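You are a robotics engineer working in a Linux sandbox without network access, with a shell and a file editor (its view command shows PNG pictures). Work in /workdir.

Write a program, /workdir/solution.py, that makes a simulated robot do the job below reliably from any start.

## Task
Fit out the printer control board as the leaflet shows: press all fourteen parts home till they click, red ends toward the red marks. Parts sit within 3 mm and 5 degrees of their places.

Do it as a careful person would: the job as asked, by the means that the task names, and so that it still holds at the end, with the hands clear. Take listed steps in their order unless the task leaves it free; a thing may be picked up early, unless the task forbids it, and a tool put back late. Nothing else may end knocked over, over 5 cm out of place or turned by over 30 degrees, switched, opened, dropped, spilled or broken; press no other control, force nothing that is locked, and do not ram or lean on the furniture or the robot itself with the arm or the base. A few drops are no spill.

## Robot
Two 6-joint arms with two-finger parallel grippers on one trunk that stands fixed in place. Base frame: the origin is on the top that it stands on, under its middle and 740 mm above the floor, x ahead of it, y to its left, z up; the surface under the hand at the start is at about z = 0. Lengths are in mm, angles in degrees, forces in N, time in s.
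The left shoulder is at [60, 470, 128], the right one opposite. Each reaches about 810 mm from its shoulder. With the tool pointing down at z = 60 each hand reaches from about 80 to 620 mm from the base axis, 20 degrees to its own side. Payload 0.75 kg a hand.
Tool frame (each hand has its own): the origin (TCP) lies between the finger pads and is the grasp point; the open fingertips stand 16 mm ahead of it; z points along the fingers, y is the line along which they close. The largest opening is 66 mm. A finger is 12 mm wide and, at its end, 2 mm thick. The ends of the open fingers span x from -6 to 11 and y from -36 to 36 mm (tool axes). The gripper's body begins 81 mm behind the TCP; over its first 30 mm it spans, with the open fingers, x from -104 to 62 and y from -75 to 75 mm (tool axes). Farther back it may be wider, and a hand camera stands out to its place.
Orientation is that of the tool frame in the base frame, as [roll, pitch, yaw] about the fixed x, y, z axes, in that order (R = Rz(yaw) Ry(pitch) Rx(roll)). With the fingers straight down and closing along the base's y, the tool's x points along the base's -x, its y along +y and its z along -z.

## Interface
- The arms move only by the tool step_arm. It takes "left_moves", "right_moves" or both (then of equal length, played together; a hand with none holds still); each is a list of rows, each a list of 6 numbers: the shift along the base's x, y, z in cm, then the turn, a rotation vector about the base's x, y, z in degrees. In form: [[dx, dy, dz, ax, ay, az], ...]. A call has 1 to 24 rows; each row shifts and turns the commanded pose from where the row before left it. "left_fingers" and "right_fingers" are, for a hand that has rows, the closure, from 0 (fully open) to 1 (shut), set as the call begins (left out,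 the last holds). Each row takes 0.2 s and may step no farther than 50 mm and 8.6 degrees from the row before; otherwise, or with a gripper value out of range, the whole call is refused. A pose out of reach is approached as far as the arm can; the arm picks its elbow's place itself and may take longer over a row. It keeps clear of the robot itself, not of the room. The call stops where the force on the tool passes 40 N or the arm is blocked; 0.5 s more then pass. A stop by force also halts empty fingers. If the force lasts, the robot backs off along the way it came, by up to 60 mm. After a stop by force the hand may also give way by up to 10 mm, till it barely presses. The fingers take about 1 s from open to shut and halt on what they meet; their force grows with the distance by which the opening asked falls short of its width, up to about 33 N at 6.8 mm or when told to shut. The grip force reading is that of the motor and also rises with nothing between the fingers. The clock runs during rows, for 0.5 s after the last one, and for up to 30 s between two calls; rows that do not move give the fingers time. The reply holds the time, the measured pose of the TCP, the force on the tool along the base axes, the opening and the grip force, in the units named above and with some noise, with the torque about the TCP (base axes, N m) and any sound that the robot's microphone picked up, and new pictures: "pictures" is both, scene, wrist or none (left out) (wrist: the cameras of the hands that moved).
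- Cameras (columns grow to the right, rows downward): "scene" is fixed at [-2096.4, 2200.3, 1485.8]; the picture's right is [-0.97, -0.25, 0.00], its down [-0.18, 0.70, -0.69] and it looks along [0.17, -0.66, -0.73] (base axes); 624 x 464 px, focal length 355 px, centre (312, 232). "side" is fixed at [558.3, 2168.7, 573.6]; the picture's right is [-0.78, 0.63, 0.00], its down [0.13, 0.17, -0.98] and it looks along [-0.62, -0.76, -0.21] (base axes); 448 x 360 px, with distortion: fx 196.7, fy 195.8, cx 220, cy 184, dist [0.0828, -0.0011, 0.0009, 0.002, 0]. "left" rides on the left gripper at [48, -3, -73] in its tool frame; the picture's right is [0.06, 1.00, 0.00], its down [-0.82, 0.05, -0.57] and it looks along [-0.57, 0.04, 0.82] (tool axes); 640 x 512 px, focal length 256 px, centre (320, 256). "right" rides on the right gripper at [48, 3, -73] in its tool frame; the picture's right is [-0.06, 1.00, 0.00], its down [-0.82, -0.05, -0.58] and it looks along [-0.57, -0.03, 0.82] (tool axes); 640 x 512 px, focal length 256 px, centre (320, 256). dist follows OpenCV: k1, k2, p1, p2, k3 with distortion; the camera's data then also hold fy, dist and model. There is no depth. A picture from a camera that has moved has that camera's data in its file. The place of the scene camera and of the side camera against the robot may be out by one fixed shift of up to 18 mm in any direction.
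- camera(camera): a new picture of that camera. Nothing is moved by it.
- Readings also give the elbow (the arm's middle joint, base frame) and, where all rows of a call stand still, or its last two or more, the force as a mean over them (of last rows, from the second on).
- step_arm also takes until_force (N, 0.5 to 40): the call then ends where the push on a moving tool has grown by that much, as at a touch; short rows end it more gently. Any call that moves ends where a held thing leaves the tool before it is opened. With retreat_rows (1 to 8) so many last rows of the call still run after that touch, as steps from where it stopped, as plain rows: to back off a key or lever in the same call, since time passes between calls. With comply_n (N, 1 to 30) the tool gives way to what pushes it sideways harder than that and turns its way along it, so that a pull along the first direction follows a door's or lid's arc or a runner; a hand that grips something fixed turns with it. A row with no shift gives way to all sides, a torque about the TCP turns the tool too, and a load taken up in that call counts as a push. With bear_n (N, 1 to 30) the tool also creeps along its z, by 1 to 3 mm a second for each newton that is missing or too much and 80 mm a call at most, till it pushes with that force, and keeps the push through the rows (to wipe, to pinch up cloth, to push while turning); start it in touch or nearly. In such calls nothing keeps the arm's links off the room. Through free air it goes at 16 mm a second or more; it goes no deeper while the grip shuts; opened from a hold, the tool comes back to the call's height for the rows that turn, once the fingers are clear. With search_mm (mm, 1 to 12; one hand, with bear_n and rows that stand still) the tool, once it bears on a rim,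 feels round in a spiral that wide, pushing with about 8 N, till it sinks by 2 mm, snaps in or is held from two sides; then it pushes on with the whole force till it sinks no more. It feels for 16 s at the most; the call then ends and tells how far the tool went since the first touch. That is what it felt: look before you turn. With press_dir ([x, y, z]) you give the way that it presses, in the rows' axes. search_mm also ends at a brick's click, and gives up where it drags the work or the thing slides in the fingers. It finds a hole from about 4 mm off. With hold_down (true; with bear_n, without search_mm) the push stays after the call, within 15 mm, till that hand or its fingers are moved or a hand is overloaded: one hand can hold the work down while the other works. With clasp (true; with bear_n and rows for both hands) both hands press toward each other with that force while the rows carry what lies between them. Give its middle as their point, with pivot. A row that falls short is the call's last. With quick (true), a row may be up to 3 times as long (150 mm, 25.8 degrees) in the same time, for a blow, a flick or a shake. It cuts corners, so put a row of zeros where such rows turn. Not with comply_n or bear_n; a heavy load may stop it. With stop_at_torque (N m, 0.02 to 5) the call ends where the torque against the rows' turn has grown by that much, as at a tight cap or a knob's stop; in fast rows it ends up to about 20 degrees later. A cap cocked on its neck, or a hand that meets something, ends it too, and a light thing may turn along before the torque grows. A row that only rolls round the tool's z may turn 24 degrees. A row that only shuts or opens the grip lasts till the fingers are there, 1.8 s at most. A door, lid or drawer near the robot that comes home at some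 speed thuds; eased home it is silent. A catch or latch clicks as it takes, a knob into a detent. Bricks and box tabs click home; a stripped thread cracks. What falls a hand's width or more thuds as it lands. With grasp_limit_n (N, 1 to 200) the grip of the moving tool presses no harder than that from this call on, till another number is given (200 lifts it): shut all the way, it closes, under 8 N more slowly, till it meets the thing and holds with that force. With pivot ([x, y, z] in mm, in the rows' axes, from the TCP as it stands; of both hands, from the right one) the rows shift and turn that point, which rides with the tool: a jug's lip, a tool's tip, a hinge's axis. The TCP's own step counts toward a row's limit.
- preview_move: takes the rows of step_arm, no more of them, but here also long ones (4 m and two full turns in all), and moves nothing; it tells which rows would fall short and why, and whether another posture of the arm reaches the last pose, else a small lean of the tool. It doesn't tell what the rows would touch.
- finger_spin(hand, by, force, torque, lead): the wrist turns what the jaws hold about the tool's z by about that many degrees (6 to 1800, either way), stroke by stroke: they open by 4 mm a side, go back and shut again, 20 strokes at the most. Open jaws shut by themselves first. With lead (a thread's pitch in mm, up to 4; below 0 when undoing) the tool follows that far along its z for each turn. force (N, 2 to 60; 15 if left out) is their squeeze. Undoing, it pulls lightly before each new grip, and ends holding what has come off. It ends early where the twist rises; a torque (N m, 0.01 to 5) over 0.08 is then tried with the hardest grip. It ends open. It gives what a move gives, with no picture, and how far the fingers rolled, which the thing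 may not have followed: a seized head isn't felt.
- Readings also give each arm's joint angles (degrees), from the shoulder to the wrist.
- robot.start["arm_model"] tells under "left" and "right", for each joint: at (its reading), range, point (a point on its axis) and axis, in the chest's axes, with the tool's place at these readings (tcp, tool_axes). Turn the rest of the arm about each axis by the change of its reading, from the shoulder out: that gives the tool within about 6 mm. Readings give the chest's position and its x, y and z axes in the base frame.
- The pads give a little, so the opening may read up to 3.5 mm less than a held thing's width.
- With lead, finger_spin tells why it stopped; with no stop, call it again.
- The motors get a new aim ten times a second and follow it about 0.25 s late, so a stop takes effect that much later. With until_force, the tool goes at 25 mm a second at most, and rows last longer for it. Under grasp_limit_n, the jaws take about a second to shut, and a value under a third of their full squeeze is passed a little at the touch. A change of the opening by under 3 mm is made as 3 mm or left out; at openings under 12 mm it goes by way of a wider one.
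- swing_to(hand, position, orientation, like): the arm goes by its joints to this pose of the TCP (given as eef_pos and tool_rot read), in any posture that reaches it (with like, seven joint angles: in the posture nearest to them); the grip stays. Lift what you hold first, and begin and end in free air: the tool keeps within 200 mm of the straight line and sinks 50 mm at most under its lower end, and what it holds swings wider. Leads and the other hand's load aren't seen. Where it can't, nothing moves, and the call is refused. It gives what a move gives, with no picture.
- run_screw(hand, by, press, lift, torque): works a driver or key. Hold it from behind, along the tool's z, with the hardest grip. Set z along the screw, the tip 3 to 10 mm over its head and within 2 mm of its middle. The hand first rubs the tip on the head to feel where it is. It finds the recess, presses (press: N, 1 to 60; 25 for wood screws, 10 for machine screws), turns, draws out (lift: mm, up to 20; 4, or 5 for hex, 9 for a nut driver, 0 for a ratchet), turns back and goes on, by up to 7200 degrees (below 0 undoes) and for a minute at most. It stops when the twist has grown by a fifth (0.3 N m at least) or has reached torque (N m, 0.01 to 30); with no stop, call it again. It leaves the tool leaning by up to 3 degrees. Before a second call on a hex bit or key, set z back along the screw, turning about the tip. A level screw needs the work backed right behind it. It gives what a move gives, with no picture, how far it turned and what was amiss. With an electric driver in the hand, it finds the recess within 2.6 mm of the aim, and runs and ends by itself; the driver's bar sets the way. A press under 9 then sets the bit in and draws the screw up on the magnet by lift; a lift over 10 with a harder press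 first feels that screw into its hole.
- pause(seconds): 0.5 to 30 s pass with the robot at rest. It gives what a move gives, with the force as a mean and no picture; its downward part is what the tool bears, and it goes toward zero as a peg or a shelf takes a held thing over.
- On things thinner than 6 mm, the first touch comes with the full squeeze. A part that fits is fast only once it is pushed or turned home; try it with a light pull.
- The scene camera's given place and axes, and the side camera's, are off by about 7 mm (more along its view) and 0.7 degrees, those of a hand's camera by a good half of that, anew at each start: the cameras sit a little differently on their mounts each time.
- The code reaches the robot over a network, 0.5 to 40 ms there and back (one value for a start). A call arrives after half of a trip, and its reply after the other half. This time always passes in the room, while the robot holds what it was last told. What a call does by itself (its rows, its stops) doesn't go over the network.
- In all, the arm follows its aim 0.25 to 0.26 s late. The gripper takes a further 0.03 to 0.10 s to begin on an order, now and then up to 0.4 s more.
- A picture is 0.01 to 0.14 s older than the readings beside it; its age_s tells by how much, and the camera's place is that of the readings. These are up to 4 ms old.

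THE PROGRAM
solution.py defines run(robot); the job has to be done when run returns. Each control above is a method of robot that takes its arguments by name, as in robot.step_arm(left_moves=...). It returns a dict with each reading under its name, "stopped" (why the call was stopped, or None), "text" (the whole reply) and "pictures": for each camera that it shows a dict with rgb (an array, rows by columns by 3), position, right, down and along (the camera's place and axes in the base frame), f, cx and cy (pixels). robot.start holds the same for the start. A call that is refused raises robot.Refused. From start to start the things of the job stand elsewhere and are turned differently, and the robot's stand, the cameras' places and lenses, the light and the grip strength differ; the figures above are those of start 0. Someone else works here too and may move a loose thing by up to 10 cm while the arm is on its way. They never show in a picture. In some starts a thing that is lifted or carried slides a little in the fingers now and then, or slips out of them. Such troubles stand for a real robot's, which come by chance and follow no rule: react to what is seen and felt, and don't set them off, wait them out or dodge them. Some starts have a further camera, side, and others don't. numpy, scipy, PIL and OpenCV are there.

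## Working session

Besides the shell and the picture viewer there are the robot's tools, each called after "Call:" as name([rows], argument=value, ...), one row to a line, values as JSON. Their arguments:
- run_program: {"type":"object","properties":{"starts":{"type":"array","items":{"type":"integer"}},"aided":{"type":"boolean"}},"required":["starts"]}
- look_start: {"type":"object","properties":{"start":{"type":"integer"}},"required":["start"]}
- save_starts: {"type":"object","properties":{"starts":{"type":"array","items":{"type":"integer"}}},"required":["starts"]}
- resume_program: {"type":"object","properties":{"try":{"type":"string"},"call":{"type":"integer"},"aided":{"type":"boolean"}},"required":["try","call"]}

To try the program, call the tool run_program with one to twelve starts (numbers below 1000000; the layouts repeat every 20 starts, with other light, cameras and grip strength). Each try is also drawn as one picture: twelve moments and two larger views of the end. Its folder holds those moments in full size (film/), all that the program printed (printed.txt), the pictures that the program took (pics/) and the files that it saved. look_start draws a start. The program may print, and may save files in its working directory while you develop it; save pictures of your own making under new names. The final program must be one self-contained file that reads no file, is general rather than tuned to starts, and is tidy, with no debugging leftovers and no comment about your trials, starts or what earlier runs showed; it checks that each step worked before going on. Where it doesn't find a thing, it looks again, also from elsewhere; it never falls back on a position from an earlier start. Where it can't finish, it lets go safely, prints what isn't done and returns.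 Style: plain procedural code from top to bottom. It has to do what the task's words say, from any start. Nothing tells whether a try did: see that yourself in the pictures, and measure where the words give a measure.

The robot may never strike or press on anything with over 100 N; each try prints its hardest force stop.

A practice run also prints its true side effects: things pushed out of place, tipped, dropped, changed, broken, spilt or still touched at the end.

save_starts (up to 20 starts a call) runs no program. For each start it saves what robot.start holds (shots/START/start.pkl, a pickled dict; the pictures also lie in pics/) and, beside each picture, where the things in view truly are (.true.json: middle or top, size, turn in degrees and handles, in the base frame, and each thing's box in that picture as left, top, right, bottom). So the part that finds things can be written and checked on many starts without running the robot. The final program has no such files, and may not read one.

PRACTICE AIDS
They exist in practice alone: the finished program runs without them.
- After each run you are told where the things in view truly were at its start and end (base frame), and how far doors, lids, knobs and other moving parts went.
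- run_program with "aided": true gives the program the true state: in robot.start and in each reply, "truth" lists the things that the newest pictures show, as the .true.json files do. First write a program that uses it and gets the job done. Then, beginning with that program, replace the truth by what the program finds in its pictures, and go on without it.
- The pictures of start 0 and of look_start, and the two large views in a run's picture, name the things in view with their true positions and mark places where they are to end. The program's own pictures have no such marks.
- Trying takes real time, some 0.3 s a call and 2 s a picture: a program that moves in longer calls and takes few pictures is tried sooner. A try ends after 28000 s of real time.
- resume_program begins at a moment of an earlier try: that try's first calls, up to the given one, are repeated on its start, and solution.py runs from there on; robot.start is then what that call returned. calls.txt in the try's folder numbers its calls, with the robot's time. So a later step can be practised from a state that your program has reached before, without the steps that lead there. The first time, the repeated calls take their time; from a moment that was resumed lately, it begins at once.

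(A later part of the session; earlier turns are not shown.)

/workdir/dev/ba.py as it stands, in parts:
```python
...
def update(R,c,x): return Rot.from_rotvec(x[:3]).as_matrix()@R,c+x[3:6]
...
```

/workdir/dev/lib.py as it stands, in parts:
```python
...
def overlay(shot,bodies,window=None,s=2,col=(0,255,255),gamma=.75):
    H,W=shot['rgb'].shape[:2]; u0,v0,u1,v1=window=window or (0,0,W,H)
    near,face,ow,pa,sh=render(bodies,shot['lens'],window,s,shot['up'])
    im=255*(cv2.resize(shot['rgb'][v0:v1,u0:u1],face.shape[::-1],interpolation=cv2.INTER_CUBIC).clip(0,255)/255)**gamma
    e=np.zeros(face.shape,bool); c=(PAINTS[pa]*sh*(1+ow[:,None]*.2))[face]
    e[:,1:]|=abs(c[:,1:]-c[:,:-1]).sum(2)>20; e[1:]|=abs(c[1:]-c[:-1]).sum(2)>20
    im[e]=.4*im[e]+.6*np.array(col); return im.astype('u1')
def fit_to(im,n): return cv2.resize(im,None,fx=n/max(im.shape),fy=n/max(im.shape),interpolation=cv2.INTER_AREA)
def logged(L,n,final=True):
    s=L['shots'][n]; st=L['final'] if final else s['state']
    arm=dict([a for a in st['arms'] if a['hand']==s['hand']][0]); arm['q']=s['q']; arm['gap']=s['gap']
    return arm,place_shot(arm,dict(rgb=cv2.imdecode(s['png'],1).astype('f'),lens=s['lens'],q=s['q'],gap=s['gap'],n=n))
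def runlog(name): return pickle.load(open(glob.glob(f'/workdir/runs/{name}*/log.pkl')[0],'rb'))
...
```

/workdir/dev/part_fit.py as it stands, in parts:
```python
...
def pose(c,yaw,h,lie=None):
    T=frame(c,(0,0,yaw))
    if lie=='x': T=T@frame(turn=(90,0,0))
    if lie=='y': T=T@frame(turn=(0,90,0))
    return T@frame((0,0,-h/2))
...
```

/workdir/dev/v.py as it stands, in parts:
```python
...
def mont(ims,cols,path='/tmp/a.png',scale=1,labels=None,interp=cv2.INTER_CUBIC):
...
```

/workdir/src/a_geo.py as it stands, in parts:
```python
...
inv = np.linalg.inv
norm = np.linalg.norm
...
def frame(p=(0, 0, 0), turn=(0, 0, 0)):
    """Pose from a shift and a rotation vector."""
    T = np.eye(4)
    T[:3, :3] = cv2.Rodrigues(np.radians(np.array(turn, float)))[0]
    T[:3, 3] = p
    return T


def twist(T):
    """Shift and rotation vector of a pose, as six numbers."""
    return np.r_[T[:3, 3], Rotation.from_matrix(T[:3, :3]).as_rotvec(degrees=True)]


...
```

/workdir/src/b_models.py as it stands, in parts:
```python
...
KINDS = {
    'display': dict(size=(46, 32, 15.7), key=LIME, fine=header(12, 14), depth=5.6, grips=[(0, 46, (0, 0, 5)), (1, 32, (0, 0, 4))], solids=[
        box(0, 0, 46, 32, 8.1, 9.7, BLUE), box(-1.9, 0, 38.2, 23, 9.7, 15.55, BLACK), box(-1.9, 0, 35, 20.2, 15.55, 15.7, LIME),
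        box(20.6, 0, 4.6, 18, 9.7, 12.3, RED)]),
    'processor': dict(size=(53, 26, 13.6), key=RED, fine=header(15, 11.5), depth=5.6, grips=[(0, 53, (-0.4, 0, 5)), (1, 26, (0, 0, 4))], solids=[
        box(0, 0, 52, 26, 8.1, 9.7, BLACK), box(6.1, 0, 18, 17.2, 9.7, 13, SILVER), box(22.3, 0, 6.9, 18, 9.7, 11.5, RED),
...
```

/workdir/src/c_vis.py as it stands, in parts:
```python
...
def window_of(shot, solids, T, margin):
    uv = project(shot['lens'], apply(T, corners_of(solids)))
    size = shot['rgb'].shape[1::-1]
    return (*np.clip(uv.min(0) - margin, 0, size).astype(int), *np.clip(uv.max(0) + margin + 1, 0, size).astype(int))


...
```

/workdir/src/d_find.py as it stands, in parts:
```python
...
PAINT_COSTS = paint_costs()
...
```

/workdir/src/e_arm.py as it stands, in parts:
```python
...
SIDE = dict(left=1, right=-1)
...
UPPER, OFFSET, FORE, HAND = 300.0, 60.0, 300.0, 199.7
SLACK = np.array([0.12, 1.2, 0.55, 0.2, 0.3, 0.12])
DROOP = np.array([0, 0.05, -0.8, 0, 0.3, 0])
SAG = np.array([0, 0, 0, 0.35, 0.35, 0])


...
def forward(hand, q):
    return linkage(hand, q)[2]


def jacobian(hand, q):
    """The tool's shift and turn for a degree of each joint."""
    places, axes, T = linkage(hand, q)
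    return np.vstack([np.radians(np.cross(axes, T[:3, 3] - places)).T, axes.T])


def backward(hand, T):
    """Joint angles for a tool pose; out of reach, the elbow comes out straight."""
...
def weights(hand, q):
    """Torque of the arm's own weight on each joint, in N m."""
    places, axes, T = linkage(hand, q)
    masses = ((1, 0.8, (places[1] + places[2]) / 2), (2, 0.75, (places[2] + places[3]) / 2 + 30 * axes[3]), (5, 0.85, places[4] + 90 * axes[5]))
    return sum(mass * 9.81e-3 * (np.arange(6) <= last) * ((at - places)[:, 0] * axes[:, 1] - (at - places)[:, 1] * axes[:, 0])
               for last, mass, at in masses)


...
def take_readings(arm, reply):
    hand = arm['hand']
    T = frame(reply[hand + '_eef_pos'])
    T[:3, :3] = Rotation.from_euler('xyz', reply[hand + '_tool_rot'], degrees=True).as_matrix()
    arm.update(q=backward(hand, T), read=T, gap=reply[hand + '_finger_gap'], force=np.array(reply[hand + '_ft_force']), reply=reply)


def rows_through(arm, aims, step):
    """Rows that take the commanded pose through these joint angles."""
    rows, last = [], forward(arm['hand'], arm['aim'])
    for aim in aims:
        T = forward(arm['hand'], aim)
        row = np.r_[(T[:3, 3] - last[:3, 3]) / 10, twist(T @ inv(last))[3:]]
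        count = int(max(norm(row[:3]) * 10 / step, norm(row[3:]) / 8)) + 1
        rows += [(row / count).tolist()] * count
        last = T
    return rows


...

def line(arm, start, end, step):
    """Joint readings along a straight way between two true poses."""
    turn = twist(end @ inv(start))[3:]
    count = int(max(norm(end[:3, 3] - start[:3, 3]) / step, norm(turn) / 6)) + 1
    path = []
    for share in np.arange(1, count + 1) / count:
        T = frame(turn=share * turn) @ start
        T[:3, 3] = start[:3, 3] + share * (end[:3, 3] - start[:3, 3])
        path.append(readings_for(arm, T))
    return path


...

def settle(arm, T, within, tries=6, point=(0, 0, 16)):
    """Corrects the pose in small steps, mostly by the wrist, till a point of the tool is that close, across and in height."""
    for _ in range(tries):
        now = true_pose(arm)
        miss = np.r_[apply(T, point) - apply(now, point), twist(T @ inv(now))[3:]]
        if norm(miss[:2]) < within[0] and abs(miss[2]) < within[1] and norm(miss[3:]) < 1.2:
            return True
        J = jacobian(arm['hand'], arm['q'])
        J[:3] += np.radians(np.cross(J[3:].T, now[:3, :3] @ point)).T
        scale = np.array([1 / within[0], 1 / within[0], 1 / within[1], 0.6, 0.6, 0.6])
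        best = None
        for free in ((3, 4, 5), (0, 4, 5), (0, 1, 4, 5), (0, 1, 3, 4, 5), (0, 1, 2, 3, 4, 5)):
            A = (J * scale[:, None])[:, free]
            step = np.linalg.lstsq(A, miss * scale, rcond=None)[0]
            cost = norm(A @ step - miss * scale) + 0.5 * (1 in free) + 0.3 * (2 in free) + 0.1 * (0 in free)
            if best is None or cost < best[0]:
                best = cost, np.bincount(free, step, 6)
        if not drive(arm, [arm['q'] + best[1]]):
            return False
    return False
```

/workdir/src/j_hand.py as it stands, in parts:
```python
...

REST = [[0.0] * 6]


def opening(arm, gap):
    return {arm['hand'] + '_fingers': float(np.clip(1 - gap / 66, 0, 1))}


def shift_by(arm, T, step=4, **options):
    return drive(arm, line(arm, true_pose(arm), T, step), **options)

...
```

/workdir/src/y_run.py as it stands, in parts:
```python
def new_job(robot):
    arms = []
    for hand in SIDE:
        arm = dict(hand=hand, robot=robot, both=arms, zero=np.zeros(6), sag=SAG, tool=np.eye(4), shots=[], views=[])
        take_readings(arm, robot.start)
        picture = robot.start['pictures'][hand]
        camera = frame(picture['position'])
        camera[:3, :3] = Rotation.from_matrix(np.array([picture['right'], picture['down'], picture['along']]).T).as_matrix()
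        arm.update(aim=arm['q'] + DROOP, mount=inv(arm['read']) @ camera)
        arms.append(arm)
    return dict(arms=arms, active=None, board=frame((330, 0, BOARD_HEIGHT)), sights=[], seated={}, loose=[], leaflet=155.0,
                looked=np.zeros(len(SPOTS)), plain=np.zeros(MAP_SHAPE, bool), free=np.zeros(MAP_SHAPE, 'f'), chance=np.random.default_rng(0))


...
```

```bash
cd /workdir; cat > dev/t_h1.py <<'E'
from lib import *
L=runlog('014')
ns=[70,71,75,76,79,83,84,91,92,100,36,37]
ims=[]
for n in ns:
    arm,s=logged(L,n,False); h=L['shots'][n]['held']; b=(KINDS[h['kind']]['solids'],inv(arm['mount'])@h['before'])
    ims.append(fit_to(overlay(s,[b],window_of(s,*b,30),4),300))
mont(ims,6,labels=ns)
E
./py dev/t_h1.py
```

```text
(no output)
```

View /tmp/a.png

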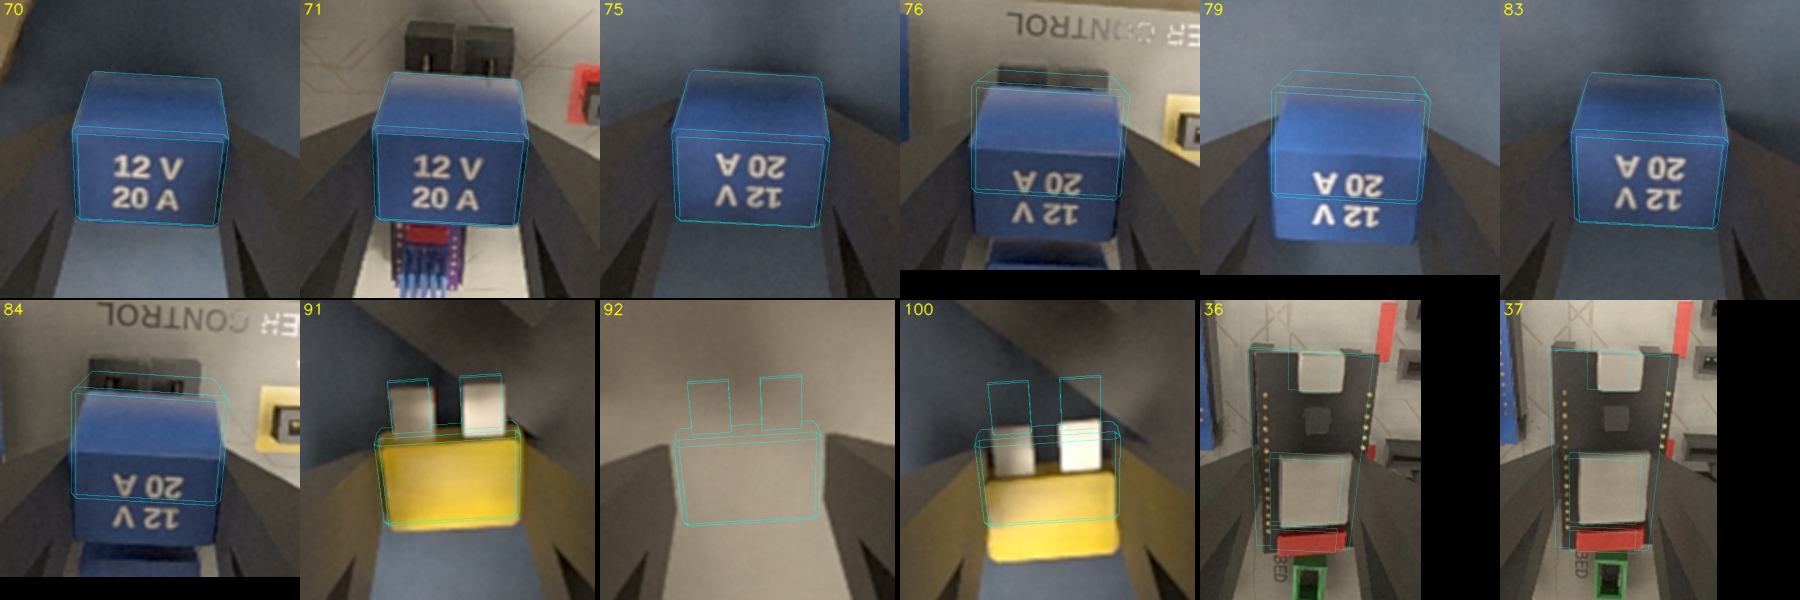

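```bash
cd /workdir; cat > dev/t_h2.py <<'E'
from lib import *
L=runlog('014')
ns=[70,71,75,76,79,83,91,92,100,110,29,30,34,35,50,51,120,121,125,126,105,106,115,116]
ims=[]
for n in ns:
    arm,s=logged(L,n,False); h=L['shots'][n]['held']; b=(KINDS[h['kind']]['solids'],inv(arm['mount'])@h['before'])
    u0,v0,u1,v1=window_of(s,*b,24)
    im=cv2.GaussianBlur(s['rgb'],(0,0),.6)[v0:v1,u0:u1]; cells=np.clip(im/8,0,31).astype(int)
    c=PAINT_COSTS[cells[...,0],cells[...,1],cells[...,2]]
    ps=sorted({x[2] for x in b[0]})
    k=c[...,KINDS[h['kind']]['key']]
    ims.append(np.vstack([fit_to((255*(im/255)**.7).astype('u1'),150),fit_to(np.dstack([255-k*31]*3).astype('u1'),150)]))
mont(ims,12,labels=ns)
E
./py dev/t_h2.py
```

```text
(no output)
```

View /tmp/a.png

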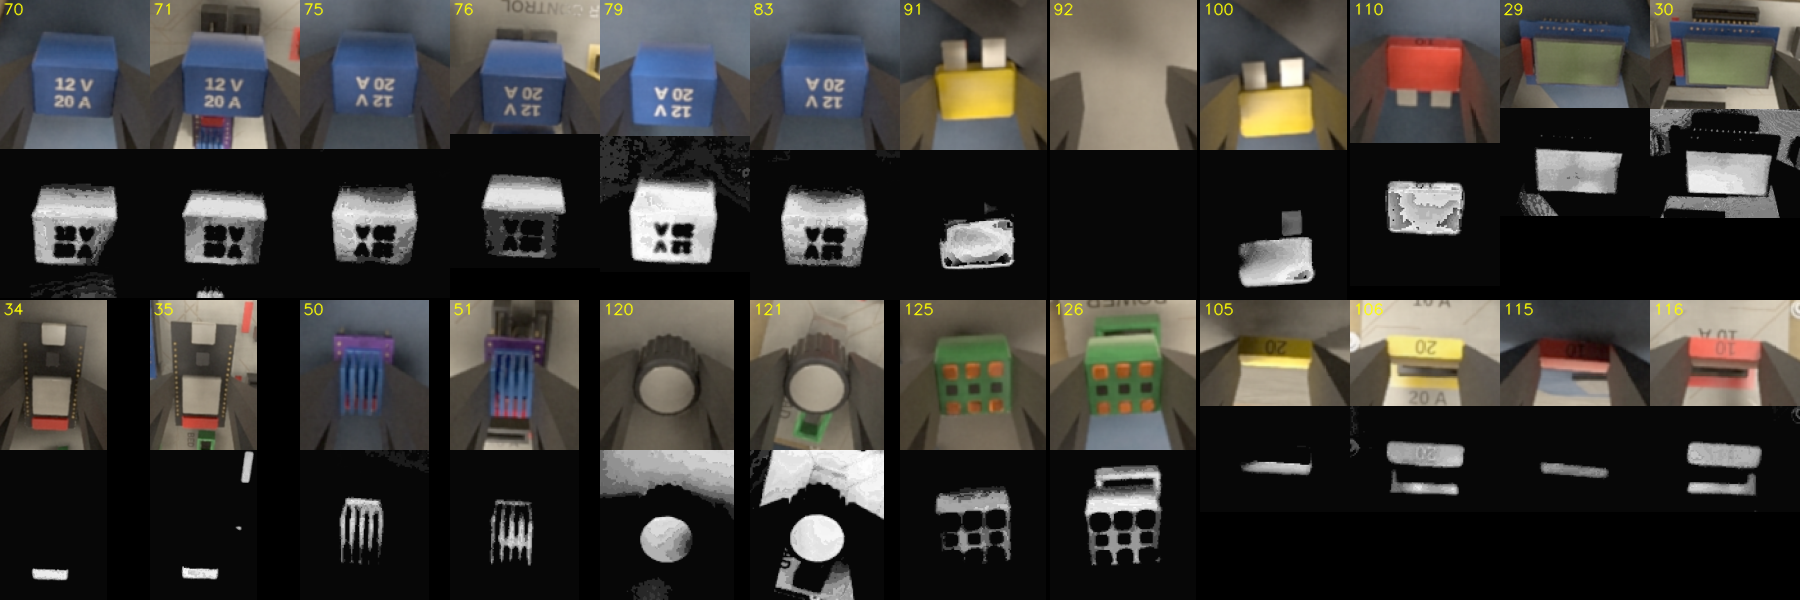

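```bash
cd /workdir; cp -r src /tmp/src_014; python3 - <<'E'
import re
p='src/e_arm.py'; s=open(p).read()
s=s.replace('''SLACK = np.array([0.12, 1.2, 0.55, 0.2, 0.3, 0.12])
DROOP = np.array([0, 0.05, -0.8, 0, 0.3, 0])
SAG = np.array([0, 0, 0, 0.35, 0.35, 0])
''','''REST = [[0.0] * 6]

# For each joint, in degrees and degrees per N m: the half width of its friction band and how that grows with the load,
# how far the reading droops under the aim, and how far the link sags under the reading.
SLACK = np.array([0.13, 0.57, 0.29, 0.11, 0.21, 0.12])
SLACK_PER_LOAD = np.array([0, 0.08, 0.02, 0, 0, 0])
DROOP = np.array([0, 0.18, 0.095, 0.8, 0.35, 0])
SAG = np.array([0, 0, 0, 0.35, 0.35, 0])
''')
a=s.index('def rows_through'); b=s.index('def line(arm')
s=s[:a]+'''def friction(arm, q):
    """The middle of the band of aims within which the joints stay at these readings, and its half width."""
    load = weights(arm['hand'], q)
    return q - arm['droop'] * load, arm['slack'] + SLACK_PER_LOAD * abs(load)


def aim_rates(arm):
    """How the joints' aims change with a shift of the commanded pose in the base frame and a turn of it in its own."""
    rates = inv(jacobian(arm['hand'], backward(arm['hand'], arm['aim'])))
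    return np.c_[rates[:, :3], rates[:, 3:] @ arm['aim'][:3, :3]]


def reset_aim(arm):
    """At the start and after a stop, the commanded pose is the one that holds the arm where it is."""
    arm['aim'] = forward(arm['hand'], 0.2 * arm['q'] + 0.8 * friction(arm, arm['q'])[0])
    spread = 0.25 * inv(aim_rates(arm))
    arm['doubt'][:6] = arm['doubt'][:, :6] = 0
    arm['doubt'][:6, :6] = spread @ spread.T


def learn_aim(arm, side, known):
    """Corrects the commanded pose, the slack and the droop from the joints that are known to lie at one side of their band."""
    centre, slack = friction(arm, arm['q'])
    miss = (centre + slack * side - backward(arm['hand'], arm['aim']))[known]
    H = np.c_[aim_rates(arm), -np.diag(side), np.diag(weights(arm['hand'], arm['q']))][known]
    doubt, noise = arm['doubt'] + np.diag([0.15] * 3 + [0.03] * 3 + [0] * 12) ** 2, 0.17 ** 2 * np.eye(len(miss))
    if miss @ np.linalg.solve(H @ doubt @ H.T + noise, miss) > 40:
        doubt = doubt + np.diag([10] * 3 + [1.5] * 3 + [0] * 12) ** 2
    gain = doubt @ H.T @ inv(H @ doubt @ H.T + noise)
    x = gain @ miss
    arm.update(aim=frame(x[:3]) @ arm['aim'] @ frame(turn=x[3:6]), slack=arm['slack'] + x[6:12], droop=arm['droop'] + x[12:],
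               doubt=doubt - gain @ H @ doubt)


def rows_through(arm, aims):
    """Rows that take the commanded pose through these joint angles."""
    rows, last = [], arm['aim']
    for aim in aims:
        T = forward(arm['hand'], aim)
        row = np.r_[(T[:3, 3] - last[:3, 3]) / 10, twist(T @ inv(last))[3:]]
        count = int(max(norm(row[:3]) / 4.8, norm(row[3:]) / 8)) + 1
        rows += [(row / count).tolist()] * count
        last = T
    return rows


def play(arm, rows, picture=False, **options):
    """Runs any number of rows and keeps track of the readings and the commanded pose. Gives the last reply."""
    for first in range(0, len(rows), 24):
        reply = arm['robot'].step_arm(**{arm['hand'] + '_moves': rows[first:first + 24]}, **options,
                                      pictures='wrist' if picture and first + 24 >= len(rows) else 'none')
        for row in np.array(rows[first:first + 24]):
            arm['aim'] = frame(arm['aim'][:3, 3] + 10 * row[:3], row[3:]) @ frame(-arm['aim'][:3, 3]) @ arm['aim']
        for each in arm['both']:
            take_readings(each, reply)
            if reply['stopped']:
                reset_aim(each)
        if reply['stopped']:
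            break
    return reply


def drive(arm, path, picture=False, rest=1, free=True, **options):
    """Follows joint readings, aiming past each joint's friction in the way it turns. Tells whether it got through."""
    start = last = arm['q']
    centre, slack = friction(arm, start)
    lead = backward(arm['hand'], arm['aim']) - centre
    side = before = np.clip(lead / slack, -1, 1)
    stuck = np.clip(lead - slack * side, -0.5, 0.5) * (len(path) == 1)
    aims, run = [], np.zeros(6)
    for q in path:
        side = np.clip(side + (q - last) / 0.04, -1, 1)
        run = np.clip(run + q - last, -0.5, 0.5)
        centre, slack = friction(arm, q)
        aims.append(centre + slack * side + stuck * (side == before))
        last = q
    if play(arm, rows_through(arm, aims) + REST * rest, picture, **options)['stopped']:
        return False
    known = (abs(side) == 1) & ((run * side > 0.4) | ((arm['q'] - start) * side > 0.2) & (len(path) < 8))
    if free and known.any():
        learn_aim(arm, side, known)
    return True


'''+s[b:]
s=s.replace('''def settle(arm, T, within, tries=6, point=(0, 0, 16)):
    """Corrects the pose in small steps, mostly by the wrist, till a point of the tool is that close, across and in height."""
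    for _ in range(tries):''','''def settle(arm, T, within, tries, point=(0, 0, 16), free=True):
    """Corrects the pose in small steps, mostly by the wrist, till a point of the tool is that close, across and in height.
    Tells whether it moved without a stop."""
    for _ in range(tries):''')
s=s.replace('''        if norm(miss[:2]) < within[0] and abs(miss[2]) < within[1] and norm(miss[3:]) < 1.2:
            return True''','''        if norm(miss[:2]) < within[0] and abs(miss[2]) < within[1] and norm(miss[3:]) < 1.2:
            break''')
s=s.replace('''        if not drive(arm, [arm['q'] + best[1]]):
            return False
    return False''','''        if not drive(arm, [arm['q'] + best[1]], free=free):
            return False
    return True''')
open(p,'w').write(s)
p='src/y_run.py'; s=open(p).read()
s=s.replace('''zero=np.zeros(6), sag=SAG, tool=np.eye(4), shots=[], views=[])
        take_readings(arm, robot.start)
''','''zero=np.zeros(6), sag=SAG, tool=np.eye(4), shots=[], views=[],
                   slack=SLACK, droop=DROOP, doubt=np.diag(np.r_[np.zeros(6), 0.15 * SLACK, 0.15 * DROOP] ** 2))
        take_readings(arm, robot.start)
        reset_aim(arm)
''').replace("arm.update(aim=arm['q'] + DROOP, mount=inv(arm['read']) @ camera)","arm['mount'] = inv(arm['read']) @ camera")
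open(p,'w').write(s)
E
cat > dev/t_kf.py <<'E'
from lib import *
# replays logged rows through the filter and reports the prediction error of joints with known side
L=runlog(sys.argv[1]); mv={m['call']:m for m in L['moves']}
class R:
    def step_arm(self,**k): return self.reply
arms=[]
for hand in SIDE:
    arm=dict(hand=hand,robot=R(),both=arms,slack=SLACK,droop=DROOP,doubt=np.diag(np.r_[np.zeros(6),.15*SLACK,.15*DROOP]**2)); take_readings(arm,L['plays'][0]['reply']); reset_aim(arm); arms.append(arm)
err=[]; since=0
for p in L['plays'][1:]:
    arm=arms[int('right_moves' in p['args'])]; arm['robot'].reply=p['reply']; q0=arm['q']; rows=p['args'][arm['hand']+'_moves']
    play(arm,rows); since=0 if p['reply']['stopped'] else since+1
    if p['call'] in mv and not p['reply']['stopped']:
        m=mv[p['call']]; run=np.zeros(6); last=m['q0']; side=np.zeros(6)
        for q in m['path']: side=np.clip(side+(q-last)/.02,-1,1); run=np.clip(run+q-last,-.5,.5); last=q
        known=(abs(side)==1)&((run*side>.4)|((arm['q']-m['q0'])*side>.2)&(len(m['path'])<8))
        c,s=friction(arm,arm['q']); e=c+s*side-backward(arm['hand'],arm['aim'])
        err.append(np.r_[np.where(known,e,np.nan),since])
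        if known.any(): learn_aim(arm,side,known)
err=np.array(err)
for m in (err[:,6]<4,err[:,6]>=4): print(1.48*np.nanmedian(abs(err[m]),0),np.nanpercentile(abs(err[m]),95,axis=0))
for a in arms: print(a['slack'],a['droop'])
E
./py dev/t_kf.py 014
```

```text
[0.09 0.19 0.21 0.11 0.29 0.14 2.96] [0.23 0.55 0.5  0.33 0.58 0.28 3.  ]
[ 0.11  0.18  0.28  0.15  0.27  0.22 20.72] [ 0.31  0.64  0.73  0.36  0.61  0.56 45.25]
[0.12 0.61 0.28 0.11 0.22 0.13] [0.   0.19 0.1  0.7  0.34 0.  ]
[0.13 0.49 0.3  0.1  0.22 0.11] [0.   0.18 0.1  0.79 0.34 0.  ]
```

```bash
cd /workdir; grep -n "bear_n" dev/exp*.py | cut -c1-260; grep -h -i -E "snap|bear" runs/01[01]*/printed.txt | cut -c1-200 | head -30; ls runs/014_start4; tail -30 runs/014_start4/calls.txt | cut -c1-150 | tail -4
```

```text
dev/exp10.py:41:            for n in(8,16,24): play(arm,[[0.]*6]*4,bear_n=n); note(arm,f'bear{n}',T)
dev/exp10.py:43:            play(arm,[[0.]*6]*4,bear_n=22,search_mm=4); note(arm,'search',T)
bear8 t 35.8 tip [376.9 119.7  37.5] [ 0.9 -0.7  0.4 -0.6 -0.5  0.1] F [-10.1  10.2   7.4] gap 8.9  
bear16 t 37.1 tip [376.9 119.6  37.3] [ 0.8 -0.8  0.3 -0.6 -0.4  0.1] F [-4.9  5.1 24.8] gap 8.9  
bear24 t 38.4 tip [377.  119.6  37.3] [ 1.  -0.8  0.3 -0.7 -0.5  0.1] F [-5.3  6.5 27.8] gap 8.9  
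search t 75.9 tip [332.5  87.6  40.9] [ 0.5 -0.6 -3.   1.3 -0.5 -0.5] F [-4.1  5.8 -1.7] gap 14.9 stopped in row 4 (left hand): it sank and bears again, or is held from two sides; the commanded pose i
    >> the left tool went since the first touch: [1.0, -0.4, -8.2] | heard: snap | stops so far: 2, the hardest at 40 N | stopped in row 4 (left hand): it sank and bears again, or is held from two sid
bear8 t 119.4 tip [381.5 -29.8  37.3] [ 0.8  8.7 -3.5  2.  -1.1  0.3] F [ 2.1  3.7 11.6] gap 12.9  
bear16 t 120.7 tip [381.5 -29.8  37.1] [ 0.8  8.7 -3.7  2.1 -1.3  0.5] F [ 0.5  1.9 19.6] gap 12.9  
bear24 t 122.0 tip [381.7 -29.6  37. ] [ 1.1  8.9 -3.9  2.4 -1.5  0.5] F [-3.7 -5.1 25.9] gap 12.9  
search t 173.8 tip [339.6  18.2  35.7] [ 0.4 -0.8  3.  -2.7  1.  -0.3] F [ 9.  17.1  8.4] gap 15.8 stopped in row 4 (right hand): it sank and bears again, or is held from two sides; the commanded pose
    >> the right tool went since the first touch: [0.2, -1.0, -2.0] | stops so far: 3, the hardest at 40 N | stopped in row 4 (right hand): it sank and bears again, or is held from two sides; the comm
bear8 t 216.0 tip [298.6  -7.6  18.8] [ -0.4  -1.8 -22.4  -1.3   0.7   0. ] F [-2.9 -2.1 10.6] gap 12.5  
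bear16 t 217.3 tip [298.7  -7.6  18.7] [ -0.3  -1.8 -22.5  -1.3   0.7   0. ] F [ 1.2  5.  22.6] gap 12.5  
bear24 t 218.7 tip [298.7  -7.6  18.6] [ -0.3  -1.8 -22.6  -1.2   0.7   0. ] F [ 4.6  9.  29.9] gap 12.5  
calls.txt
film
film.png
log.pkl
pics
printed.txt
solution.py
trace.txt
521 1367.2 s step_arm
522 1369.0 s step_arm
523 1374.3 s step_arm
524 1375.4 s step_arm
```

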